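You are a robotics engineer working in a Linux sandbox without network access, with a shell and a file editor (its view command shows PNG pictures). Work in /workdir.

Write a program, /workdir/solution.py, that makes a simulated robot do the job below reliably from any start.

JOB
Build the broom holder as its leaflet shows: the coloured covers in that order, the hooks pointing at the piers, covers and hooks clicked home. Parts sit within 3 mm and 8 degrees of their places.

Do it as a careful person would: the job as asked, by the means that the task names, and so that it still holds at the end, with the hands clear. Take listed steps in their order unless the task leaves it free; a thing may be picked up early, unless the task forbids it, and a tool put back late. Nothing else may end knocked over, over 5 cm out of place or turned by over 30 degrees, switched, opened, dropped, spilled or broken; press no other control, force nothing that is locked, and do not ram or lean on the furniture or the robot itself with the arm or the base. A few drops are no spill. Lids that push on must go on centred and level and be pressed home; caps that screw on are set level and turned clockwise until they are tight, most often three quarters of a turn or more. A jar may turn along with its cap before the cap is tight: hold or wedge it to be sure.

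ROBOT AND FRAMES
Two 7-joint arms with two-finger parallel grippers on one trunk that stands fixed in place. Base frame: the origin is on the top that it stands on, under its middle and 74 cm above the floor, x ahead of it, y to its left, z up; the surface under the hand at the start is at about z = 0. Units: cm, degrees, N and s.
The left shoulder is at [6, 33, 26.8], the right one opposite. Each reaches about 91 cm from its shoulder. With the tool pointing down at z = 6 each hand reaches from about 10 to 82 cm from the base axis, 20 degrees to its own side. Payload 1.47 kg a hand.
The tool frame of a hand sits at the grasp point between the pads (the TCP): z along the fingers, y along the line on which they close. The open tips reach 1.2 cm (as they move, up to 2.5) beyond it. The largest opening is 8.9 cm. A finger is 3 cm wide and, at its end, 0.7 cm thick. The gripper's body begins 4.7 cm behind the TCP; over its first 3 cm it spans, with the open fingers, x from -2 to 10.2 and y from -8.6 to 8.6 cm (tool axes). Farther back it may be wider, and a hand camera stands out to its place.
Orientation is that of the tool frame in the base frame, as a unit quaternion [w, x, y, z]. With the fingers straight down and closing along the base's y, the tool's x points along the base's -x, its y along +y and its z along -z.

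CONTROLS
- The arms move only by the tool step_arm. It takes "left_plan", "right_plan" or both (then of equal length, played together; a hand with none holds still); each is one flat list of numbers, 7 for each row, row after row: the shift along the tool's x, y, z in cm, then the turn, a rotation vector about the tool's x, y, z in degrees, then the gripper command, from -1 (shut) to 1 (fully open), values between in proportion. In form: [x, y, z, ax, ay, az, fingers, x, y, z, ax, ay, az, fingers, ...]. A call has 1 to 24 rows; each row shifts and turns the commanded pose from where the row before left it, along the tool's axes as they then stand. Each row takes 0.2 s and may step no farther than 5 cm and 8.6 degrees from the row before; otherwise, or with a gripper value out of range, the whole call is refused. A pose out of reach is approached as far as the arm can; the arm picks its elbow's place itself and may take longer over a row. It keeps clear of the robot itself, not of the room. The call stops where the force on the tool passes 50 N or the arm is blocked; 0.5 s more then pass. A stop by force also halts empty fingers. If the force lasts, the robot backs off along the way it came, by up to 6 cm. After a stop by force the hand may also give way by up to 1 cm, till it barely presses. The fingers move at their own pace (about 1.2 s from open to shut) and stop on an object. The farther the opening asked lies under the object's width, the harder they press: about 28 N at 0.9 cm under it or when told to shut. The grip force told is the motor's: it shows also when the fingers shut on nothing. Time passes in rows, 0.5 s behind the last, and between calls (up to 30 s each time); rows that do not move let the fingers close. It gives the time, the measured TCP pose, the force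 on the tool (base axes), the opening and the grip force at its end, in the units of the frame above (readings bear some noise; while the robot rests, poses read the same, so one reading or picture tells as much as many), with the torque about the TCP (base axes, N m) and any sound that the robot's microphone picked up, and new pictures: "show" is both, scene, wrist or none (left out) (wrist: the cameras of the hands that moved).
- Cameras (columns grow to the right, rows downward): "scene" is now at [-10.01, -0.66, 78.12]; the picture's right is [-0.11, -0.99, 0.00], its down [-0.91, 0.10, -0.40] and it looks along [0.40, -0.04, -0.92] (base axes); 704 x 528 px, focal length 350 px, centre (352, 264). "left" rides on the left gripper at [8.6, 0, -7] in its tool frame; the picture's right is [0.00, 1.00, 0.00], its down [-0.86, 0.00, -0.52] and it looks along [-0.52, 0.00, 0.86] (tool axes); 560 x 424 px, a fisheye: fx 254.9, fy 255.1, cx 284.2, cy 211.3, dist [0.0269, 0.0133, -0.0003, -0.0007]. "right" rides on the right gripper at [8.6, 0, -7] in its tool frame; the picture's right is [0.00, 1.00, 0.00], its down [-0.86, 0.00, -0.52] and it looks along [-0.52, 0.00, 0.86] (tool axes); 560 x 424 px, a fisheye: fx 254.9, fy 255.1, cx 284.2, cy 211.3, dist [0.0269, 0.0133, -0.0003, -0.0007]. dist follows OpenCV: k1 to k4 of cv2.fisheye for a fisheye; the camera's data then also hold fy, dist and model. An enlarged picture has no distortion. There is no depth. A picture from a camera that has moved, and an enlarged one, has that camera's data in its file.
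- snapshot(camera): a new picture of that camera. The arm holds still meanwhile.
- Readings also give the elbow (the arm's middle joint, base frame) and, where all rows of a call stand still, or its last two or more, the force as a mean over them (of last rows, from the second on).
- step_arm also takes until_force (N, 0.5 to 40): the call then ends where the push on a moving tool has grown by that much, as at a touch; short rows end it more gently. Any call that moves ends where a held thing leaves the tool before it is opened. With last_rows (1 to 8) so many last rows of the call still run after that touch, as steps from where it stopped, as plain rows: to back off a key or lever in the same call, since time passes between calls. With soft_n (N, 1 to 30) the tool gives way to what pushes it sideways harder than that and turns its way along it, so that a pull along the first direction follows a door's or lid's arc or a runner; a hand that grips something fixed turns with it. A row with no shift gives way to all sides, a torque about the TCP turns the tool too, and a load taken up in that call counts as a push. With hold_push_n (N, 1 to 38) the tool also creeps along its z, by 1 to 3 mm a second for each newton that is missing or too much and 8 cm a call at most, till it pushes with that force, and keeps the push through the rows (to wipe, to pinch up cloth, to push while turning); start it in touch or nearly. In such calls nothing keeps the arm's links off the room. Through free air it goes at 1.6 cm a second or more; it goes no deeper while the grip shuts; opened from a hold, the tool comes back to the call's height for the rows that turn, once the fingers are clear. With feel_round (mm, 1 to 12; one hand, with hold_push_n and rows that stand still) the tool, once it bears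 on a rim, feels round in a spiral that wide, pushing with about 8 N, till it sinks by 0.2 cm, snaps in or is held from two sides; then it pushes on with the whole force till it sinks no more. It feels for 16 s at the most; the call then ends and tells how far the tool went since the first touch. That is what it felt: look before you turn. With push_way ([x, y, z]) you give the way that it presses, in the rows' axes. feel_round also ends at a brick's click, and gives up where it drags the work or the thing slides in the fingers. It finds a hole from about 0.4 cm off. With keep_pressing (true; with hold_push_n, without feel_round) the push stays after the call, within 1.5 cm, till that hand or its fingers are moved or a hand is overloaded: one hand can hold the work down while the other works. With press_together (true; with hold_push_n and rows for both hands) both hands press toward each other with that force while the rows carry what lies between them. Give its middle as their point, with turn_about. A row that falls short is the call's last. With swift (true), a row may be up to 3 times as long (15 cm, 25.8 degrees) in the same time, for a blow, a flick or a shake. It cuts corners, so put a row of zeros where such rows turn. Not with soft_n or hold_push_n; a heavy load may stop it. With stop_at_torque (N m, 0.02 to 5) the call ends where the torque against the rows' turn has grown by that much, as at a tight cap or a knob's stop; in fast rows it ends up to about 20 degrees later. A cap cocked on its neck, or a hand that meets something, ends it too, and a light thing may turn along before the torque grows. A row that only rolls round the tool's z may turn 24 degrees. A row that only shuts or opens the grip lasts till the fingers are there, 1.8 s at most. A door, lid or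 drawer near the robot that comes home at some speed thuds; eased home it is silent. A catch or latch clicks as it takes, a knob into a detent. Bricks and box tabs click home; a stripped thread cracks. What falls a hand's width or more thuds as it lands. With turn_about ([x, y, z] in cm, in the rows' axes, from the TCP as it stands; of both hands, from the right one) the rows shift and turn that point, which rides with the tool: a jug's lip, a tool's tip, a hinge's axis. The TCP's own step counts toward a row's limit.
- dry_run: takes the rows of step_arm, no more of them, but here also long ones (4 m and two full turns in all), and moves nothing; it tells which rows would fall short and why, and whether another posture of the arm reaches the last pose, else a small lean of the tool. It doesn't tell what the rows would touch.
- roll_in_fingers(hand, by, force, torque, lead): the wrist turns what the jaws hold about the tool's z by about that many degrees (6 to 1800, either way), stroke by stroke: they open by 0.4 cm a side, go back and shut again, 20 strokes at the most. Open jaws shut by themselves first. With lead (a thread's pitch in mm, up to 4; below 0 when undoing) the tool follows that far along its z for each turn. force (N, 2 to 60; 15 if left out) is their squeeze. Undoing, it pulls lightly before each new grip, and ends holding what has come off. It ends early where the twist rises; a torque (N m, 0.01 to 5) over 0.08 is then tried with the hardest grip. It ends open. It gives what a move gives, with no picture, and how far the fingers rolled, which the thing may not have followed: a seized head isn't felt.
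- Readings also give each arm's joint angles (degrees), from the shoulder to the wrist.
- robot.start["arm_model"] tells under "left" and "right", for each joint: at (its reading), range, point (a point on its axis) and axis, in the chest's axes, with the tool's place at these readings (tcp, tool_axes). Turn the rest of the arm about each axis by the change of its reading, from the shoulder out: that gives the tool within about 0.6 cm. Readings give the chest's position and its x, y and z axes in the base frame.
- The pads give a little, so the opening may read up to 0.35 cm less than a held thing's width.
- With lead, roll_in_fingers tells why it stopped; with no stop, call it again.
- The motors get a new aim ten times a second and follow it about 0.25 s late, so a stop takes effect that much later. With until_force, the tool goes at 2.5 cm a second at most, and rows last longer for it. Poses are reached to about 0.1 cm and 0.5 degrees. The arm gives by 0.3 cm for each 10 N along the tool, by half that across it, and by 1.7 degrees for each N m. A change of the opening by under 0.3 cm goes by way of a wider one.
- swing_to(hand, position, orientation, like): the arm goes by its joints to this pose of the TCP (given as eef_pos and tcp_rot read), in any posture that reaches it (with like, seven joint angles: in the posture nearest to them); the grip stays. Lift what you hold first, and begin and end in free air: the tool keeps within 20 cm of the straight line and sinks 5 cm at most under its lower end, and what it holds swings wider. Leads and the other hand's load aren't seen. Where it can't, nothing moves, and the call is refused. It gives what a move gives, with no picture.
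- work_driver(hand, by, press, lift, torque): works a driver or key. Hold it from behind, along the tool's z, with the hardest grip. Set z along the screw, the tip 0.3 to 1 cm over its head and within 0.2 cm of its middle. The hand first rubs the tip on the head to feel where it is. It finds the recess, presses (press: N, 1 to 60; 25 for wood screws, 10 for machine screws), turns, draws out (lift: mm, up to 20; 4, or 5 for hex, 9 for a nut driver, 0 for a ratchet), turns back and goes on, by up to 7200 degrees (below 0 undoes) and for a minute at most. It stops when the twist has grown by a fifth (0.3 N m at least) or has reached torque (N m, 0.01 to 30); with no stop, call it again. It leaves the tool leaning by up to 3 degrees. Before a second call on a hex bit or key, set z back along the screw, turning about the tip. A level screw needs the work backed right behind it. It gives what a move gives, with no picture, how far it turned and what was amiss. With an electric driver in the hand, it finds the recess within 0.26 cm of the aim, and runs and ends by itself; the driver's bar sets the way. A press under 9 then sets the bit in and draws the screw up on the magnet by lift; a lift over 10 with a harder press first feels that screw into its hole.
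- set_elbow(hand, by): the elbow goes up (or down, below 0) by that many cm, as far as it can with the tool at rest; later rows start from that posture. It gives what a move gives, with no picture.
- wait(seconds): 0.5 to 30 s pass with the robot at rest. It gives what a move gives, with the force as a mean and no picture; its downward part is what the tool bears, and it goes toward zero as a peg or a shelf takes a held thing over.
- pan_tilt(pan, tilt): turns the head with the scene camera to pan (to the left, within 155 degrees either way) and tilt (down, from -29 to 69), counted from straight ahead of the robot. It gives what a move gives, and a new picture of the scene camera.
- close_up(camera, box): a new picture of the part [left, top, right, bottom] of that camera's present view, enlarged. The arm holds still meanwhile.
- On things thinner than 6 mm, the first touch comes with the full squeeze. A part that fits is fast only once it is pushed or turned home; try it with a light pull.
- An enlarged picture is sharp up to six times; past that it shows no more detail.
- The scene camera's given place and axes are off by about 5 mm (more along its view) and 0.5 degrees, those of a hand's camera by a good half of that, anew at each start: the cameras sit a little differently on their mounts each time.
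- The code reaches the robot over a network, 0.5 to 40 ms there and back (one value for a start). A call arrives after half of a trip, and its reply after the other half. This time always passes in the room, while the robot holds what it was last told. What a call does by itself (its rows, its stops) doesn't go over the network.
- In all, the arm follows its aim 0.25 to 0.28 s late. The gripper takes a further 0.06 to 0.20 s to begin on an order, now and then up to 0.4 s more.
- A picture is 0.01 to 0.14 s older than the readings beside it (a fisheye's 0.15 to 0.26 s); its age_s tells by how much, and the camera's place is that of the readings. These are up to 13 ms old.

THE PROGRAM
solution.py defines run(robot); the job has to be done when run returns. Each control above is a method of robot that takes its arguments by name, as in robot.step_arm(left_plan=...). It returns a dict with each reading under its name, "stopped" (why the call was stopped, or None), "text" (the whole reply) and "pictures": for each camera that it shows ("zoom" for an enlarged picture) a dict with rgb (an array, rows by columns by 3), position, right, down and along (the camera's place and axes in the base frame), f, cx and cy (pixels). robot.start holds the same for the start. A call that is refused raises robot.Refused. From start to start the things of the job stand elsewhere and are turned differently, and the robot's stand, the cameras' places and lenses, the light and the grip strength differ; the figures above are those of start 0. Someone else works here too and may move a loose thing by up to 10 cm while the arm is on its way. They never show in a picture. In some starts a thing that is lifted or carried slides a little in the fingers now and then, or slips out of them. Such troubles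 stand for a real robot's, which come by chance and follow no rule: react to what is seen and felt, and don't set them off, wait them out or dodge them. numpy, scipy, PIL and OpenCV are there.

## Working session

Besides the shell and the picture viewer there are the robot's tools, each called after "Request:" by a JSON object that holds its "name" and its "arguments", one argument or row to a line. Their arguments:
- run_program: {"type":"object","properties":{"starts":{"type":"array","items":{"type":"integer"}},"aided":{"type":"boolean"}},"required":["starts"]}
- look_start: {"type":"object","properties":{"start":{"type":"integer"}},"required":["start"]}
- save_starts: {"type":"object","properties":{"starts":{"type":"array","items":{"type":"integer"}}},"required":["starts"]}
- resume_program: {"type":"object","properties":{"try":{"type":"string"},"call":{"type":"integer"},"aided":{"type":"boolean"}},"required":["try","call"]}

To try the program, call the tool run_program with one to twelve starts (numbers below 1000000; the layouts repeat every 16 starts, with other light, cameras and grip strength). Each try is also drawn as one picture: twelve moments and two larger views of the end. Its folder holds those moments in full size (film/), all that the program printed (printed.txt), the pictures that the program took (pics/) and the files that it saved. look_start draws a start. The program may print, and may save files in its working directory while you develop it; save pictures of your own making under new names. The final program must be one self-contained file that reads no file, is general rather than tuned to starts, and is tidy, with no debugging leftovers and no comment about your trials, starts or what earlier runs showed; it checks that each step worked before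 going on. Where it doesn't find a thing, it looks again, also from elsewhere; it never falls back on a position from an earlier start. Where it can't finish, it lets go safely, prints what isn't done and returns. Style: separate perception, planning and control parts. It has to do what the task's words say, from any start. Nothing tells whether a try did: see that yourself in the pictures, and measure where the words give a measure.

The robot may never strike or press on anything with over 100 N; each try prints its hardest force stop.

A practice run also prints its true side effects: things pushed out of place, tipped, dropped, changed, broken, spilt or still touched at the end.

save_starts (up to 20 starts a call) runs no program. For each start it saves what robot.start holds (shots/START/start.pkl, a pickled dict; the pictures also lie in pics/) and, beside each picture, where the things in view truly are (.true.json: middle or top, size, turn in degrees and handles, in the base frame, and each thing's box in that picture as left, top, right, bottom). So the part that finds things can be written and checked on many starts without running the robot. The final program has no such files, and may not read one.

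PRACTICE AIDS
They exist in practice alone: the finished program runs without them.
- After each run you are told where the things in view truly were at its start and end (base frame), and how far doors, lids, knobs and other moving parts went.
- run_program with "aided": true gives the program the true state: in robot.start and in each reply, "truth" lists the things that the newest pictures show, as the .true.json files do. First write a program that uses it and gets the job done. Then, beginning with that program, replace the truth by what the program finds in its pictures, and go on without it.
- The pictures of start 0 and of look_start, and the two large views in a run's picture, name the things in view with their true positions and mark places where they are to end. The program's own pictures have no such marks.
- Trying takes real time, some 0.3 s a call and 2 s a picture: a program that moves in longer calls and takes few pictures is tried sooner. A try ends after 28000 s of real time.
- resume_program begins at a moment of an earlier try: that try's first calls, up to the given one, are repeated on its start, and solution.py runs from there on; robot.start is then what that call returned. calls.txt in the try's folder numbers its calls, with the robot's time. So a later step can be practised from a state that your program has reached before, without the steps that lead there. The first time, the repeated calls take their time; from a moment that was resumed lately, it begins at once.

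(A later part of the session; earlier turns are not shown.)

```bash
cd /workdir && cat src/g_grasps.py src/i_scout.py
```

```text
# --------------------------------------------------------------------------
# Planning 2: where to look from, how to grip, and where to put things down
# --------------------------------------------------------------------------

CRUISE = 9.8  # the hands and their loads travel above this height
CLUTTER = block((-30, 90), (-120, 120), (0, 7.3))


def facing_down(camera_heading, lean=0.0):
    """The tool's axes with the camera on that side of it; a lean tips the camera's side up."""
    return turn(Z, camera_heading) @ turn(Y, -lean) @ turn(X, 180)


def camera_at(hand, point, axes):
    """The tool pose with these axes that puts the camera at a point."""
    return shift(*(point - (axes @ hand.camera.mount)[:3, 3])) @ axes


def barriers(world, hand):
    """What a hand's whole arm has to keep clear of."""
    return world.fixtures + world.keep_outs + world.room() + [hand.arm.other_arm]


def airspace(world, hand):
    return Obstacles(barriers(world, hand) + [CLUTTER])


def in_reach(hand, paths, costs, world, batch=8):
    """Yield (cost, path, postures) for those paths of tool poses that the arm can follow, cheap ones first."""
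    order = [k for k in np.argsort(costs) if np.isfinite(costs[k])]
    tall, ready = Obstacles(barriers(world, hand) + [CLUTTER.at(shift(0, 0, -5))]), []
    for first in range(0, len(order), batch):
        chosen = order[first:first + batch]
        for k, postures, strain in zip(chosen, *hand.arm.reach([paths[k] for k in chosen], hand.posture, tall)):
            if postures is not None:
                heapq.heappush(ready, (costs[k] + strain, k, postures))
        while ready and (first + batch >= len(order) or ready[0][0] < costs[order[first + batch]] + 0.7):
            cost, k, postures = heapq.heappop(ready)
            yield cost, paths[k], postures


def look_poses(hand, world, point, distance, taken):
    """Yield tool poses and postures that show a point from another side than the views taken, from afar if need be."""
    axes = np.array([facing_down(h, lean) for lean in (-15, 0, 15, 30, 45, 60) for h in range(0, 360, 15)])
    sight = (axes @ hand.camera.mount)[:, :3, :3] @ unit(np.array([0, -0.12, 1]))
    slant = np.degrees(np.arccos(-sight[:, 2]))
    costs = ((slant - 33) / 30) ** 2 + 0.004 * np.array([gap(T, hand.tool)[1] for T in axes])
    for view in taken:
        apart = np.degrees(np.arccos(np.clip(sight @ unit(point - view.camera[:3, 3]), -1, 1)))
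        costs += 4 * np.maximum(0, 1 - apart / 60) ** 2
    costs += 0.5 * sum(solid.meets(point, -sight, distance) for solid in world.solids())
    costs += 2.0 * world.behind_cloth(point, point - sight)
    for solid, aside in itertools.product(world.tall_things(), ring(2.0, 0, corners=4)):
        costs += 1.0 * solid.meets(point + aside, -sight, distance)
    further = np.array([0.0, 5.0, 11.0])
    poses = np.array([camera_at(hand, point - (distance + extra) * ray, T) for extra in further for ray, T in zip(sight, axes)])
    costs = (costs + 0.15 * further[:, None]).ravel() + 0.5 * np.maximum(0, hand.arm.foot[0] - poses[:, 0, 3])
    costs[airspace(world, hand).least(poses, hand.riders(), 3.0) < 2.0] = np.inf
    for _, (pose,), (posture,) in in_reach(hand, poses[:, None], costs, world):
        yield pose, posture


def thickness(solids, xs, zs):
    """For a grid in x and z, the least and the greatest y of the solids (nan where there is none)."""
    cells = np.stack(np.meshgrid(xs, [0.0], zs, [1.0], indexing='ij'), -1)[:, 0, :, 0]
    low, high = np.full((2, len(xs), len(zs)), np.nan)
    for solid in solids:
        slope = np.where(np.abs(solid.planes[:, 1]) < 1e-6, 1e-6, solid.planes[:, 1])
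        y = -(cells @ solid.planes.T) / slope
        first, last = y[..., slope < 0].max(-1), y[..., slope > 0].min(-1)
        low = np.fmin(low, np.where(first < last, first, np.nan))
        high = np.fmax(high, np.where(first < last, last, np.nan))
    return low, high


@dataclass(eq=False)
class Grip:
    """The tool's pose in a part's frame, the width held, and how poor the hold is."""

    pose: np.ndarray
    width: float
    cost: float


def grips_along(shape, axes):
    """All grips with the tool in these axes, the firmest first."""
    solids = placed(shape.solids, inverse(axes))
    corners = carry(inverse(axes), shape.corners)
    (x0, _, z0), (x1, _, z1) = corners.min(0), corners.max(0)
    xs, zs = np.arange(x0 + 0.03, x1, 0.08), np.arange(z0 + 0.03, z1, 0.08)
    low, high = thickness(solids, xs, zs)
    x, z = np.meshgrid(xs, zs, indexing='ij')
    sides = np.arange(-2.7, 2.8, 0.3) + carry(inverse(axes), shape.middle)[0]
    grips = []
    for side, tip in itertools.product(sides, np.arange(z0 + 0.3, min(z0 + 3.0, z1 + 0.9), 0.12)):
        beyond = np.where(np.isnan(low), np.inf, np.maximum(np.abs(x - side) - 1.5, z - tip))
        if (beyond < -0.08).sum() < 4:
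            continue
        left, right = low[beyond < 0.15].min(), high[beyond < 0.15].max()
        pinched = (beyond < -0.08) & (low < left + 0.04) & (high > right - 0.04)
        if pinched.sum() < 4 or right - left < 0.6:
            continue
        across, along, width = x[pinched], z[pinched], round(right - left, 1)
        cost = (0.25 / np.hypot(across.std(), along.std()) + 0.06 / (along.std() + 0.02)
                + 0.2 * abs(across.mean() - side) + 0.15 * max(0, tip - z0 - 2.1) + 0.02 * width)
        grips.append(Grip(axes @ shift(side, (left + right) / 2, tip - finger_tip(width)), width, cost))
    return sorted(grips, key=lambda grip: grip.cost)


@functools.lru_cache(maxsize=None)
def grip_families(kind):
    """Lists of grips, one list for each way in which the tool may stand to the part."""
    angles = range(-90, 90, 15) if len(kind.symmetries) > 1 else range(-180, 180, 15)
    families = []
    for closing, angle in itertools.product(kind.pinches, angles):
        along = X if closing[2] else -Z
        families.append(grips_along(kind.shape, frame(np.cross(closing, along), closing, along, (0, 0, 0)) @ turn(Y, angle)))
    return [family for family in families if family]


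def tilt_of(poses):
    return np.degrees(np.arccos(np.clip(-poses[..., 2, 2], -1, 1)))


class Site:
    """A place to fetch a part from or to bring it to: the part's possible poses there, and what is round it."""

    SLACK = 0.8  # the least by which the fingers open wider than the part

    def __init__(self, world, part, poses, costs=0.0, steepest=66.0, fussiness=0.5, leeways=(0.1, 0.3, 1.0)):
        self.world, self.shape, self.poses = world, part.kind.shape, np.reshape(poses, (-1, 4, 4))
        self.costs, self.steepest, self.fussiness = costs + np.zeros(len(poses)), steepest, fussiness
        self.leeways = leeways  # by how much the fingers' margin may be cut, step by step, once the part is held
        self.obstacles, self.cloths = Obstacles(world.solids(part) + world.keep_outs), Obstacles(world.cloths)
        self.middles = (self.poses @ [*self.shape.middle, 1])[:, :3]

    def leaning(self, grip):
        """For each of the part's poses, what the tool's tilt costs with this grip."""
        tools = self.poses @ grip
        level = np.abs(tools[:, 2, 1]) < 0.7
        return np.where(level & (tilt_of(tools) <= self.steepest), self.costs + self.fussiness * (tilt_of(tools) / 45) ** 2, np.inf)

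    def least_lean(self, family):
        return self.leaning(family[0].pose).min(initial=np.inf)

    def crowding(self, grip, width, leeway=0.0):
        """For each of the part's poses, what tilt and lack of room for the fingers cost with this grip."""
        costs, tools = self.leaning(grip), self.poses @ grip
        wide, shut = finger_points(round(width + self.SLACK, 1)), finger_points(width)
        for points in (wide[::9], np.vstack([wide, shut])):
            open_ = np.flatnonzero(np.isfinite(costs))
            if len(open_):
                costs[open_[self.obstacles.least(tools[open_], points, 0.2) < 0.1 - leeway]] = np.inf
        open_ = np.flatnonzero(np.isfinite(costs))
        if len(open_):
            costs[open_] += 1.2 * (0.6 - self.obstacles.least(shift(0, 0, 0.5) @ tools[open_], wide, 0.6))
            deep = -self.cloths.least(tools[open_], wide, 0.0, table=False)
            costs[open_] += np.where(deep > 1.5 + np.maximum(self.world.in_cloth(self.middles[open_]), 0), np.inf, 0.5 * deep)
        return costs

    def path(self, pose, grip, width):
        """The tool's poses: drawn back from the part, at it, and with the part lifted clear."""
        tool = pose @ grip
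        tips = carry(tool, finger_points(width))[:, 2].min()
        lowest = min(tips, carry(pose, self.shape.corners)[:, 2].min())
        back = max((CRUISE - tips) / -tool[2, 2], 4.0)
        return np.array([tool @ shift(0, 0, -back), tool, shift(0, 0, CRUISE - lowest) @ tool])

    def ways(self, hand, grip, width, leeway=0.0):
        """Yield (cost, path, postures) for the ways in which a hand can visit the site with this grip."""
        costs = self.crowding(grip, width, leeway)
        paths = [self.path(pose, grip, width) if np.isfinite(cost) else None for pose, cost in zip(self.poses, costs)]
        wide, tall = finger_points(round(width + self.SLACK, 1)), Obstacles(self.world.room() + [hand.arm.other_arm])
        for k in np.flatnonzero(np.isfinite(costs)):
            back, at, up = paths[k]
            swept = np.array([nudge(at, share * difference(end, at)) for end in (back, up) for share in (0, 0.08, 0.2, 0.4, 0.7, 1)])
            body = self.obstacles.least(swept, PALM_POINTS, 2.0).min()
            free = tall.least(swept, np.vstack([wide[::4], PALM_POINTS]), 4.0, table=False).min()
            if min(body - 0.5, free - 1.3, self.obstacles.least(swept, wide, 0.2).min() - 0.08) < -leeway:
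                costs[k] = np.inf
            costs[k] += 0.3 * (2 - body) + 0.8 * (4 - free) + 0.002 * gap(at, hand.tool)[1]
            costs[k] += 2.0 * self.world.behind_cloth(self.middles[k], (back @ hand.camera.mount)[:3, 3])[0]
        yield from in_reach(hand, paths, costs, self.world)

    def opening(self, tool, width):
        """How wide the fingers may open there."""
        options = [round(width + slack, 1) for slack in (1.8, 1.3, self.SLACK)]
        free = [self.obstacles.least((shift(0, 0, 0.4) @ tool)[None], finger_points(wide), 0.35)[0] for wide in options]
        return options[np.argmax(np.array(free) >= free[-1] - 0.02)]


def best_grip(family, source, target):
    """The grip of a family that suits both sites best, and its cost."""
    best, least = None, np.inf
    floor = source.least_lean(family) + target.least_lean(family)
    for grip in family:
        if grip.cost + floor > least - 0.03:
            break
        cost = grip.cost + source.crowding(grip.pose, grip.width).min()
        if cost < least:
            cost += target.crowding(grip.pose, grip.width).min()
        if cost < least:
            best, least = grip, cost
    return best, least


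def plan_picks(hands, kind, source, target):
    """Yield (hand, grip, path, postures) for picks after which the same hand can visit the target, best first.

    The first of the hands is preferred.
    """
    queue, count = [], itertools.count()
    for family in grip_families(kind):
        bound = family[0].cost + source.least_lean(family) + target.least_lean(family)
        if np.isfinite(bound):
            heapq.heappush(queue, (bound, next(count), 'family', family))
    while queue:
        _, _, stage, item = heapq.heappop(queue)
        if stage == 'family':
            grip, cost = best_grip(item, source, target)
            for rank, hand in enumerate(hands if grip else ()):
                heapq.heappush(queue, (cost + 0.8 * rank, next(count), 'grip', (hand, grip, 0.8 * rank)))
        elif stage == 'grip':
            hand, grip, extra = item
            picks = list(itertools.islice(source.ways(hand, grip.pose, grip.width), 2))
            for placing, _, _ in itertools.islice(target.ways(hand, grip.pose, grip.width), 1 if picks else 0):
                for picking, path, postures in picks:
                    cost = grip.cost + picking + placing + extra - 1.5
                    heapq.heappush(queue, (cost, next(count), 'pick', (hand, grip, path, postures)))
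        else:
            yield item


def free_spots(world, hands, part, most):
    """Points on the table or in a tray with room round them and in easy reach, the best first, with their costs."""
    cells = np.mgrid[12:54:1.5, -63:64:1.5, :1].reshape(3, -1).T
    solids = world.solids(part) + world.cloths
    room, headroom = (Obstacles(solid for solid in solids if solid.corners[:, 2].max() > z).clearance(cells + z * Z, most, False)
                      for z, most in ((0.7, 6.0), (2.8, 16.0)))
    radius = np.array([np.linalg.norm(cells - hand.arm.foot, axis=1) for hand in hands])
    costs = 0.03 * np.abs(radius - 40).min(0) + 0.012 * np.linalg.norm(cells - part.middle * [1, 1, 0], axis=1)
    costs += 0.15 * (6 - room) + 0.05 * (16 - headroom) + np.where(room < 3.3, np.inf, 0)
    spots = []
    while len(spots) < most and np.isfinite(costs.min()):
        cell = cells[costs.argmin()]
        spots.append((cell + world.floor(cell) * Z, costs.min()))
        costs[np.linalg.norm(cells - cell, axis=1) < 9] = np.inf
    return spots


def resting_site(world, hands, part, rests):
    """The site of the poses in which a part may be put down where there is room."""
    kind, poses, costs = part.kind, [], []
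    for (spot, toll), (rest, cost) in itertools.product(free_spots(world, hands, part, 6), rests):
        corners = carry(rest, kind.shape.corners)
        lying = shift(*-carry(rest, kind.shape.middle)[:2], -corners[:, 2].min()) @ rest
        outward = min((spot - hand.arm.foot for hand in hands), key=np.linalg.norm)
        for yaw, symmetry in itertools.product(range(0, 360, 30), kind.symmetries[::max(len(kind.symmetries) // 4, 1)]):
            poses.append(shift(*spot) @ turn(Z, yaw) @ lying @ symmetry)
            costs.append(cost + toll + 0.6 * abs(unit(outward) @ poses[-1][:3, 2]))
    return Site(world, part, poses, np.array(costs) - min(costs, default=0))


def lying_site(world, part):
    return Site(world, part, part.pose @ part.kind.symmetries)


def seat_site(world, part):
    """The site of all the empty seats that suit a part; those far from the hooks' tray are filled first."""
    seats = [world.rail @ seat for seat in world.seats_for(part.kind, part.colour)]
    poses = np.concatenate([seat @ part.kind.symmetries for seat in seats])
    far = np.linalg.norm(poses[:, :2, 3] - world.trays[1][:2, 3], axis=1) * (part.kind is HOOKS)
    return Site(world, part, poses, 0.03 * (far.max() - far), steepest=50.0, fussiness=1.0, leeways=(0.1, 0.3))


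def leads_on(world, hands, part):
    """Whether a part that lay in this pose could be taken to its seat, or at least be stood up."""
    targets = [seat_site(world, part)]
    if abs(part.pose[2, 2]) < 0.9:
        targets.append(resting_site(world, hands, part, part.kind.rests[:1]))
    return any(next(plan_picks(hands, part.kind, lying_site(world, part), target), None) for target in targets)


def ways_out(world, part):
    """Level shifts that take a lying part to where it has more room, the best first."""
    floor = world.floor(part.middle)
    solids = world.solids(part) + world.cloths + placed(world.keep_outs, shift(0, 0, -5))
    around = Obstacles(solid for solid in solids if solid.corners[:, 2].max() > floor + 0.2)
    outline = np.vstack([skin(solid, 0.5) for solid in part.solids]) * [1, 1, 0] + Z * (floor + 0.2)
    lengths, found = np.arange(0, 8.1, 0.5), []
    for way in ring(1.0, 0):
        free = around.clearance(outline + lengths[:, None, None] * way, 3.0, table=False).min(1)
        gain = np.where((np.minimum.accumulate(free) > free[0] - 0.1) & (lengths > 2), free - free[0] - 0.1 * lengths, 0)
        found.append((gain.max(), lengths[gain.argmax()] * way))
    return [move for gain, move in sorted(found, key=lambda item: -item[0]) if gain > 0.2]


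def top_of(part):
    """The point on top of a part, above its middle."""
    points = np.vstack([skin(solid, 0.3) for solid in part.solids])
    middle = carry(part.pose, part.kind.shape.middle * Z)[:2]
    aside = np.linalg.norm(points[:, :2] - middle, axis=1)
    return np.append(middle, points[aside < aside.min() + 0.4, 2].max())


def spot_behind(world, part, move):
    """A point just above the floor, from which finger tips can push a part along."""
    middle, way = top_of(part), unit(move)
    rear = ((middle - carry(part.pose, part.kind.shape.corners)) @ way).max()
    return np.append((middle - (rear + 1.2) * way)[:2], world.floor(middle) + 0.2)


def touching_ways(world, hand, part, spot, move):
    """Yield (cost, path, postures) for setting the shut finger tips on a spot by a part, and shifting them on from there."""
    paths, costs = [], []
    for side, lean, camera in itertools.product(range(0, 360, 15), (0, 15, 25, 35, 45), (0, 90, 180, 270)):
        if lean or not camera:
            axes = turn(Z, side) @ turn(Y, lean) @ facing_down(camera)
            tips = carry(axes, rectangle(1.5, 0.7, finger_tip(0)))
            at = shift(*spot - [*tips.mean(0)[:2], tips[:, 2].min()]) @ axes
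            paths.append([at @ shift(0, 0, (CRUISE + 1 - spot[2]) / at[2, 2]), at, shift(*move) @ at])
            costs.append(0.03 * lean + 0.3 * abs(at[:3, 0] @ move) + 0.004 * gap(at, hand.tool)[1])
    paths, body = np.array(paths), np.vstack([finger_points(0.0), PALM_POINTS])
    back, at, end = shift(0, 0, 0.15) @ paths.transpose(1, 0, 2, 3)
    around = Obstacles(world.solids(part) + world.keep_outs)
    free = [around.least(poses, body, 0.5) for poses in (back, *np.linspace(at, end, 2 + int(np.linalg.norm(move))))]
    free = np.min(free + [Obstacles(part.solids).least(at, body, 0.5)], 0)
    yield from in_reach(hand, paths, np.where(free > 0.05, costs - 2 * free, np.inf), world)
# --------------------------------------------------------------------------
# Control 2: getting about and looking
# --------------------------------------------------------------------------

class Scout:
    """Moves the hands through free air, one at a time, and keeps the knowledge of the table up to date."""

    # Camera place, heading and lean of the left hand's wide views; the right hand's are their mirror image.
    SURVEY = ((22, 47, 32, 140, 13), (38, 52, 33, 60, 13), (42, 32, 33, 0, 13),
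              (42, 8, 35, -15, 25), (22, 24, 32, -140, 13), (22, 3, 33, -160, 13))
    ASIDE = ((0, 0, 0), (-2, 4, -3), (1, -4, -4), (-4, 0, 2))

    def __init__(self, robot):
        self.link = Link(robot)
        self.hands = [Hand(self.link, name) for name in ('left', 'right')]
        self.world = World([hand.arm for hand in self.hands])
        self.busy, self.calibrated, self.surveys = list(self.hands), False, 0

    # ---- getting about

    def rise(self, hand, pace=2.0):
        """Lift the hand straight up to its travelling height."""
        lowest = carry(hand.tool, hand.riders())[:, 2].min()
        if lowest < CRUISE - 1.5:
            hand.glide(shift(0, 0, CRUISE - lowest) @ hand.aim, pace)

    def go(self, hand, goal, posture=None):
        """Bring a hand to a pose in free air, with the other hand out of its way; tells whether it got there."""
        for other in [other for other in self.busy if other is not hand]:
            self.park(other)
        self.busy = [hand]
        return self.fly(hand, goal, posture)

    def fly(self, hand, goal, posture=None):
        self.rise(hand)
        air = airspace(self.world, hand)
        if posture is None and air.least(goal[None], hand.riders(), 3.0)[0] > 2.0:
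            posture = next((q for _, _, (q,) in in_reach(hand, [[goal]], [0.0], self.world)), None)
        return posture is not None and (hand.travel(goal, posture, air) or hand.retreat(air) and hand.travel(goal, posture, air))

    def park(self, hand):
        for x, y in ((14, 72), (22, 67), (30, 62), (34, 57)):
            if self.fly(hand, shift(x, hand.side * y, 30) @ facing_down(hand.side * 80)):
                break
        self.busy = [other for other in self.busy if other is not hand]

    def look(self, hand, point, radius, count, distance=20.0, taken=()):
        """Views of a point from several sides: enlarged to a radius round it, or whole if that is None."""
        views = []
        for _ in range(count):
            for pose, posture in itertools.islice(look_poses(hand, self.world, point, distance, [*taken, *views]), 6):
                if self.go(hand, pose, posture):
                    views.append(hand.view(point, radius) if radius else hand.view())
                    break
        return views

    def nearest_first(self, point):
        """The hands, with the one first that is better placed for a point."""
        return sorted(self.hands, key=lambda hand: np.linalg.norm(point - hand.arm.foot) - 25 * (hand in self.busy))

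    # ---- finding things

    def wide_views(self, hand):
        """Whole pictures of the hand's side of the table, from other places at each survey."""
        views, aside = [], self.ASIDE[(self.surveys - 1) % len(self.ASIDE)]
        for x, y, z, camera_heading, lean in self.SURVEY:
            place = np.array([x, hand.side * y, z]) + aside
            if self.go(hand, camera_at(hand, place, facing_down(hand.side * camera_heading, lean))):
                views.append(hand.view())
        return views

    def rail_views(self, hand):
        """Enlarged views of the rail from all sides."""
        views = []
        for x in (0, -8, 8, 0):
            views += self.look(hand, carry(self.world.rail, (x, 0, PLATE_Z)), 14, 1, 26.0, views)
        return views

    def first_survey(self):
        """Find the leaflet, the rail and the trays, and fit the cameras to them; gives the wide views."""
        world, taken = self.world, {hand: self.wide_views(hand) for hand in self.hands}
        wide = [view for views in taken.values() for view in views]
        learn_table_hue(wide)
        world.leaflet = seen(find_leaflet(TopView(wide, world.fixtures)), 'leaflet')
        top = TopView(wide, world.tall_things())
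        world.rail = seen(find_rail(top), 'rail')
        for hand in self.hands[::-1]:
            taken[hand] += self.rail_views(hand)
            starts = [align_rail([view], RAIL, world.rail, 2.0)[:1] for view in taken[hand]]
            (world.rail,), share = calibrate(taken[hand], [RAIL], [world.rail], starts)
            if share < 0.55:
                raise Setback('the rail does not match its pictures')
        trays = seen(find_trays(top), 'trays')
        for views in taken.values():
            (world.rail, *trays), _ = calibrate(views, [RAIL, *TRAYS], [world.rail, *trays])
        self.calibrated = True
        return wide

    def survey(self):
        """Look over the whole table with both hands, and find everything anew."""
        world = self.world
        self.surveys += 1
        views = [view for hand in self.hands for view in self.wide_views(hand)] if self.calibrated else self.first_survey()
        world.leaflet = fit_shape(views, LEAFLET, world.leaflet, level_doubt(1, 0.05, 2), (0.8, 0.4, 0.2))[0]
        world.order = world.order or seen(read_leaflet(views, world.leaflet), 'order of the covers')
        top = TopView(views, world.tall_things())
        world.rail, share = align_rail(views, world.assembly(), world.rail, 1.0)
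        if share < 0.45:
            world.rail = seen(find_rail(top, world.assembly(), world.rail), 'rail')
        world.trays = seen(find_trays(top), 'trays')
        world.take_stock(top)
        self.complete_stock(top)

    def complete_stock(self, top):
        """Look closely at the places where the parts may be that are still lacking."""
        world = self.world
        for material in MATERIALS:
            for spot in world.hiding_places(top, material) if world.sought(material) else ():
                if world.sought(material) and not any(solid.clearance(spot) < 1.8 for solid in world.lying()):
                    self.inspect(spot, material)

    def inspect(self, point, material):
        """Look at a spot from all sides, and note the lacking parts of this material that lie there."""
        world, views = self.world, []
        for hand in self.nearest_first(point):
            if len(views) < 3:
                views += self.look(hand, point, 5.5, 4 - len(views), taken=views)
        world.allow_for_cloth(views, point, material)
        if len(views) > 1 and world.sought(material):
            for kind, T in find_parts(views, world.sought(material), MATERIALS[material][0], point, world.near(point, 10)):
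                world.add(Part(kind, T, material * (kind is COVERS)))
                if not world.sought(material):
                    break

    def sight_rail(self, hand):
        """Measure where the rail is now; gives the move by which it was off."""
        world = self.world
        rail, share = align_rail([hand.view()], world.assembly(), world.rail, 0.8)
        if share < 0.52:
            views = self.look(hand, world.rail[:3, 3], None, 3, 30.0)
            world.rail = seen(find_rail(TopView(views, world.tall_things()), world.assembly(), world.rail), 'rail')
            raise Setback('the rail was not where it had been')
        move, world.rail = rail @ inverse(world.rail), rail
        return move

    def begin(self):
        """Draw both hands up and back, away from the leaflet."""
        for hand in self.hands:
            x, y, z = hand.tool[:3, 3]
            hand.glide(shift(min(38 - x, 0), 0, max(29 - z, 0)) @ hand.aim, 4.0)


def seen(finding, name):
    if finding is None:
        raise Setback(f'the {name} could not be made out')
    return finding
```

```bash
cd /workdir && cat dev/u2.py dev/u3.py dev/lib.py dev/debug.py dev/sum.sh mk.sh; ls runs | tail -12
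```

```text
exec(open('/workdir/dev/lib.py').read())
# all sight_load views with truth: errors of prior / first fit / chosen
import copy
out=[]
for f in sorted(glob.glob('/workdir/runs/0[1-9]*/log.pkl')):
    run=f.split('/')[-2]
    if run<'016': continue
    try: L=Log(run)
    except Exception: continue
    ev=L.events
    if not ev or not isinstance(ev[0],dict): continue
    for n,e in enumerate(ev):
        if e['name']!='sight_load' or not e['load'] or 'fits' not in e: continue
        k=next((k for k,v in enumerate(L.d['views']) if v['tag']==e['tag']),None)
        if k is None: continue
        raw=L.d['views'][k]; kind=KINDS[e['load'][0][0]]; prior=raw['tool']@e['load'][0][1]
        t=raw['truth']; t=(t['things'] if isinstance(t,dict) else t) or []
        m=carry(prior,kind.shape.middle); t=[x for x in t if kind.name in x['name'] and np.linalg.norm(x['centre']-m)<2.5]
        h=L.d['hands'][raw['hand']]
        out.append(dict(run=run,tag=e['tag'],kind=kind.name,prior=prior,raw=raw,hand=h,p0={k:v for k,v in next(x for x in L.d['views'] if x['hand']==raw['hand'])['pic'].items()},truth=t[0] if t else None,fits=e['fits'],prev=ev[n-1]['name']))
pickle.dump(out,open('/workdir/dev/loads.pkl','wb')); print(len(out),sum(o['truth'] is not None for o in out))
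print(next(o['truth'] for o in out if o['truth'] and o['kind']=='hook'))
exec(open('/workdir/dev/lib.py').read())
D=pickle.load(open('/workdir/dev/loads.pkl','rb'))
def view_of(o):
    v=o['raw']; src=source(dict(o['p0'],rgb=np.zeros((424,560,3))),o['hand']['mount']); src.table_hue=o['hand']['hue']
    w=View(dict(v['pic'],rgb=cv2.imdecode(v['png'],1)),v['tool'],src,placed(finger_solids(v['width'])+PALM[:1],v['tool'])); w.index=0; return w
def err(o,T):
    k=KINDS[o['kind']]; t=o['truth']; tilt=np.degrees(np.arccos(np.clip(T[2,2] if k is HOOKS else abs(T[2,2]),-1,1)))
    c=carry(T,k.shape.corners)[:,2]
    return f"d{(carry(T,k.shape.middle)-t['centre']).round(2)} tilt {tilt:4.1f} foot {c.min()-t['foot_top_z'][0]:5.2f}"
if __name__=='__main__':
  for i,o in enumerate(D):
    if o['kind']==sys.argv[1] and o['truth'] and len(o['fits'])>1:
        k=KINDS[o['kind']]; v=view_of(o); T=find_load(v,k,o['prior']); g=inverse(o['prior'])@v.tool
        print(i,o['run'],o['tag'],o['prev'][:5],'y',g[:3,1].round(0),'z',g[:3,2].round(2),'true tilt',o['truth']['tilt'],'\n     prior',err(o,o['prior']),'| first',err(o,o['fits'][0][3]),'| chosen',err(o,T))
import glob,pickle,sys,time,os
for f in sorted(glob.glob('/workdir/src/*.py')): exec(compile(open(f).read(),f,'exec'))
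def q2T(q,p):
    T=shift(*p); T[:3,:3]=Rotation.from_quat([q[1],q[2],q[3],q[0]]).as_matrix(); return T
def draw(view,items,crop=None,size=400,gain=1.0,others=()):
    """items: list of (shape,T); crop: (point, half width cm)"""
    im=np.clip(255*(view.image/255)**(1/gain),0,255).astype(np.uint8)[:,:,::-1].copy()
    if crop is not None:
        c=view.project(np.array(crop[0],float)); w=crop[1]*view.scale(np.array(crop[0],float))
    else: c=view.size/2; w=view.size[0]/2
    s=size/2/w
    M=np.array([[s,0,size/2-s*c[0]],[0,s,size/2-s*c[1]]])
    im=cv2.warpAffine(im,M,(size,size),flags=cv2.INTER_CUBIC)
    for shape,T in items:
        P,n,c_=expected_edges(view,shape,T,others,spacing=max(1.5,4/s))
        for u in view.project(carry(T,P))@M[:,:2].T+M[:,2]:
            x,y=int(round(u[0])),int(round(u[1]))
            if 0<=x<size and 0<=y<size: im[y,x]=(0,255,0); im[y,max(x-1,0)]=(0,255,0)
    return im
def sheet(ims,cols,path='pics/a.png'):
    ims=list(ims)
    while len(ims)%cols: ims.append(np.zeros_like(ims[0]))
    cv2.imwrite(path,np.vstack([np.hstack(ims[i:i+cols]) for i in range(0,len(ims),cols)]))
np.set_printoptions(precision=3,suppress=True,linewidth=200)
def source(pic,mount):
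    c=HandCamera(pic,np.eye(4)); c.mount=mount; return c
def survey(run):
    d=pickle.load(open(sorted(glob.glob(f'/workdir/runs/*{run}/survey.pkl'))[-1],'rb')); m={}
    vs=[]
    for v in d['views']:
        w=View(v['pic'],v['tool'],m.setdefault(v['hand'],source(v['pic'],v['mount'])),placed(finger_solids(v['width'])+PALM[:1],v['tool'])); w.hand=v['hand']; vs.append(w)
    return vs,d
def truth(layout):
    import json
    seen={}
    for c in ['scene','left','right']:
        for t in json.load(open(f'/workdir/shots/{layout%16}/pics/000_{c}.true.json'))['things']: seen[(t['name'],tuple(t['centre']))]=t
    return list(seen.values())
KINDS={k.name:k for k in (AXLES,ROLLERS,COVERS,HOOKS)}
class Log:
    def __init__(self,run):
        self.dir=sorted(glob.glob(f'/workdir/runs/*{run}/log.pkl'))[-1]; self.d=d=pickle.load(open(self.dir,'rb')); self.events=d['events']; self.src={}
    def view(self,k):
        v=self.d['views'][k]; pic=dict(v['pic'],rgb=cv2.imdecode(v['png'],1)); h=self.d['hands'][v['hand']]
        if v['hand'] not in self.src:
            p0=next(x for x in self.d['views'] if x['hand']==v['hand'])
            self.src[v['hand']]=source(dict(p0['pic'],rgb=np.zeros((424,560,3))),h['mount']); self.src[v['hand']].table_hue=h['hue']
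        tool=shift(*(h['offset']-v['offset']))@v['tool']
        w=View(pic,tool,self.src[v['hand']],placed(finger_solids(v['width'])+PALM[:1],tool)); w.index=k; w.hand=v['hand']; w.point=v['point']; w.tag=v['tag']; w.width=v['width']; return w
    def tagged(self,tag): return [self.view(k) for k,v in enumerate(self.d['views']) if v['tag']==tag]
    def tags(self): return list(dict.fromkeys(v['tag'] for v in self.d['views']))
    def world(self,st=None):
        st=st or (self.events[0][1] if isinstance(self.events[0],tuple) else next(e for e in self.events if e['name']=='survey')['after']); s=self.d['start']
        w=World([Arm(s,'left'),Arm(s,'right')])
        w.rail,w.leaflet,w.trays,w.order=st['rail'],st['leaflet'],st['trays'],list(COLOURS); w.cloths=[Solid(c) for c in st['cloths']]
        w.loose=[Part(KINDS[n],T,c) for n,T,c in st['loose']]; w.fitted=[Part(KINDS[n],T,c) for n,T,c in st['fitted']]
        return w
# ---- development wrappers (not part of the final program)
import pickle,time,traceback
np.set_printoptions(precision=2,suppress=True,linewidth=200)
LOG=dict(views=[],events=[]); T0=time.time(); TAG=['']; TRACE=open('trace.txt','w'); DEPTH=[0]; FITS=[]
def say(*a): print(f'[{time.time()-T0:4.0f} c{Link.n} v{len(LOG["views"])}]'+' '*DEPTH[0],*[round(float(x),2) if isinstance(x,float) else x for x in a],file=TRACE,flush=True)
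Link.n=0; LIMIT=[1100,3000]
_call=Link.call
def call(self,control,**kw):
    try: r=_call(self,control,**kw)
    except self.robot.Refused as e:
        say('REFUSED',control,kw.get('hand'),np.round(kw.get('position',0),1),str(e)[:200]); raise
    Link.n+=1; self.last=r
    if Link.n>LIMIT[0] or time.time()-T0>LIMIT[1]: LIMIT[:]=1e9,1e9; raise KeyboardInterrupt('watchdog')
    for l in r['text'].splitlines():
        if l.lower().startswith('heard'): say('   ',l)
    if r.get('stopped'):
        h=kw.get('hand') or ('left' if 'left_plan' in kw else 'right')
        soft='as much as was asked' in r['stopped']
        say('    touch' if soft else '    STOPPED '+r['stopped'][:200],control,kw.get('until_force'),np.array(r[h+'_eef_pos']),'F',r[h+'_contact_force'])
    return r
Link.call=call
_view=Hand.view
def view(self,point=None,radius=None):
    v=_view(self,point,radius); pic=self.link.last['pictures']; pic=pic.get('zoom') or pic[self.name]
    v.index=len(LOG['views']); v.hand=self.name
    LOG['views'].append(dict(pic={k:x for k,x in pic.items() if k!='rgb'},png=cv2.imencode('.png',pic['rgb'])[1],hand=self.name,tool=v.tool,offset=np.zeros(3),width=self.width,point=point,tag=TAG[0],call=Link.n,truth=self.link.last.get('truth')))
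    return v
Hand.view=view
_can=Hand.can_glide
def can(self,goals):
    ok=_can(self,goals)
    if not ok: say('  cannot glide',self.name,goals[0][:3,3],'head %.0f tilt %.0f'%(heading(goals[0][:3,0]),tilt_of(goals[0])),self.link.last['text'][28:130].replace('\n',' '))
    return ok
Hand.can_glide=can
_travel=Hand.travel
def travel(self,goal,*a):
    ok=_travel(self,goal,*a)
    if not ok: say('  no travel',self.name,goal[:3,3])
    return ok
Hand.travel=travel
def state(w):
    return dict(rail=w.rail,leaflet=w.leaflet,trays=list(w.trays or []),cloths=[c.corners for c in w.cloths],loose=[(p.kind.name,p.pose,p.colour) for p in w.loose],fitted=[(p.kind.name,p.pose,p.colour) for p in w.fitted])
def dump(job):
    LOG['hands']={h.name:dict(mount=h.camera.mount,hue=h.camera.table_hue,offset=np.zeros(3)) for h in job.hands}
    LOG['start']={k:v for k,v in job.link.robot.start.items() if k!='pictures'}
    pickle.dump(LOG,open('log.pkl','wb'))
_fit=fit_shape
NAMES={AXLE:'axle',ROLLER:'roller',COVER:'cover',HOOK:'hook',RAIL:'rail'}
def fit_shape(views,shape,T,*a,**k):
    r=_fit(views,shape,T,*a,**k); FITS.append((NAMES.get(shape),[v.index for v in views],T,r[0],float(r[1]))); return r
def show(x):
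    if isinstance(x,Hand): return x.name
    if isinstance(x,Part): return f'{x.name}@{x.middle.round(1)}'
    if isinstance(x,Kind): return x.name
    if isinstance(x,Grip): return f'grip(w{x.width} c{x.cost:.2f})'
    if isinstance(x,np.ndarray):
        if x.shape==(4,4): return f'T{x[:3,3].round(2)}'
        if x.shape==(3,4,4): return f'at{x[1][:3,3].round(2)} tilt{tilt_of(x[1]):.0f}'
        return str(x.round(2))
    if isinstance(x,(tuple,list)): return ' '.join(show(y) for y in x)
    if isinstance(x,(float,np.floating)): return f'{x:.2f}'
    return str(x) if isinstance(x,(str,bool,np.bool_,int)) else ''
def traced(cls,name,enter=False,after=None):
    f=getattr(cls,name)
    def g(self,*a,**k):
        old=TAG[0]; n=len(LOG['events']); TAG[0]=f'{name}{n}'; ev=dict(name=name,tag=TAG[0],before=state(self.world),call=Link.n,load=[(h.load.kind.name,h.load.pose) for h in self.hands if h.load],hands={h.name:(h.posture,h.tool,h.width) for h in self.hands}); LOG['events'].append(ev); m=len(FITS); args=show(a)
        if enter: say(f'{name}#{n}',args); DEPTH[0]+=1
        try:
            r=f(self,*a,**k)
        except Setback as e:
            say(f'{name}#{n} SETBACK',e,[round(x[4],2) for x in FITS[m:][-3:]]); raise
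        finally:
            TAG[0]=old; DEPTH[0]-=enter; ev['fits']=FITS[m:][-60:]; ev['after']=state(self.world)
        if after or not enter: say(f'{name}#{n}','->' if enter else args+' ->',after(self,a,r,FITS[m:],ev) if after else show(r))
        return r
    setattr(cls,name,g)
def lastfit(self,a,r,F,ev): return f'{show(r) if not isinstance(r,np.ndarray) else ""} d{difference(F[-1][3],F[-1][2]).round(2)} share {F[-1][4]:.2f}'
def moved(self,a,r,F,ev): return f'd{difference(r@F[-1][3],F[-1][3])[[0,1,5]].round(2)} share {F[-1][4]:.2f}'
def loaded(self,a,r,F,ev):
    h=a[0]; return f'd{difference(h.tool@h.load.pose,h.tool@ev["load"][0][1]).round(2)} share {F[0][4]:.2f}/{max(f[4] for f in F):.2f} n{len(F)} w{h.width} tilt{tilt_of(h.tool):.0f} '+true_off(self,h)
def true_off(self,h):
    t=self.link.last.get('truth')
    if not t: return ''
    t=t['things'] if isinstance(t,dict) else t
    m=carry(h.tool,h.load.middle); t=[x for x in t if 'centre' in x]
    if not t: return ''
    x=min(t,key=lambda x:np.linalg.norm(x['centre']-m)); return f"TRUE {(x['centre']-m).round(2)} {x.get('size')}"
def stock(self,a,r,F,ev):
    w=self.world; return f'rail {w.rail[:3,3].round(2)} {heading(w.rail[:3,0]):.1f} {w.order} '+str({k.name:sum(p.kind is k for p in w.loose) for k in STEPS})
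def found(self,a,r,F,ev):
    n=len(ev['before']['loose']); return show(self.world.loose[n:])+str([round(float(p.pose[2,2]),2) for p in self.world.loose[n:]])+f' best {max([f[4] for f in F],default=0):.2f}'
traced(Scout,'survey',True,stock); traced(Scout,'inspect',False,found)
for n in ('approach','bring','push'): traced(Job,n)
for n in ('free_up','pick','insert','put_down','get_rid','set_down_here','press','fetch','look_for','check_all'): traced(Job,n,True)
traced(Job,'confirm',False,moved); traced(Scout,'sight_rail',False,moved); traced(Job,'sight_load',False,loaded); traced(Job,'sits_home',False,lastfit)
_init=Job.__init__
def init(self,robot): _init(self,robot); Job.last=self
Job.__init__=init
_run=run
def run(robot):
    try: _run(robot)
    except KeyboardInterrupt: say('WATCHDOG')
    except Exception: say(traceback.format_exc()); raise
    finally:
        job=Job.last; say('END clicks',job.link.clicks,'fitted',len(job.world.fitted),'t',job.link.readings['t']); dump(job)
#!/bin/sh
# summary of the newest run of these starts
for s in "$@"; do d=$(ls -d /workdir/runs/*_start$s | tail -1); echo "== $d"; grep -h "SETBACK\|STOPPED\|WATCHDOG\|Traceback\|Error\|END\|survey.*->\|press#\|put_down#\|look_for#\|pop\|thud" $d/trace.txt | cut -c1-170 | head -${N:-25}
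echo "  refused $(grep -c REFUSED $d/trace.txt) notravel $(grep -c 'no travel' $d/trace.txt) noglide $(grep -c 'cannot glide' $d/trace.txt) inspects $(grep -c inspect# $d/trace.txt) pushes $(grep -c push# $d/trace.txt)"; done
#!/bin/sh
cd /workdir; cat src/*.py dev/debug.py "$@" > solution.py; python3 -m py_compile solution.py && python3 -m pyflakes solution.py 2>/dev/null | head; rm -rf __pycache__
028_start235
028_start238
028_start239
029_start233
029_start234
029_start235
030_start235
031_start240
031_start241
031_start242
031_start251
032_start242
```

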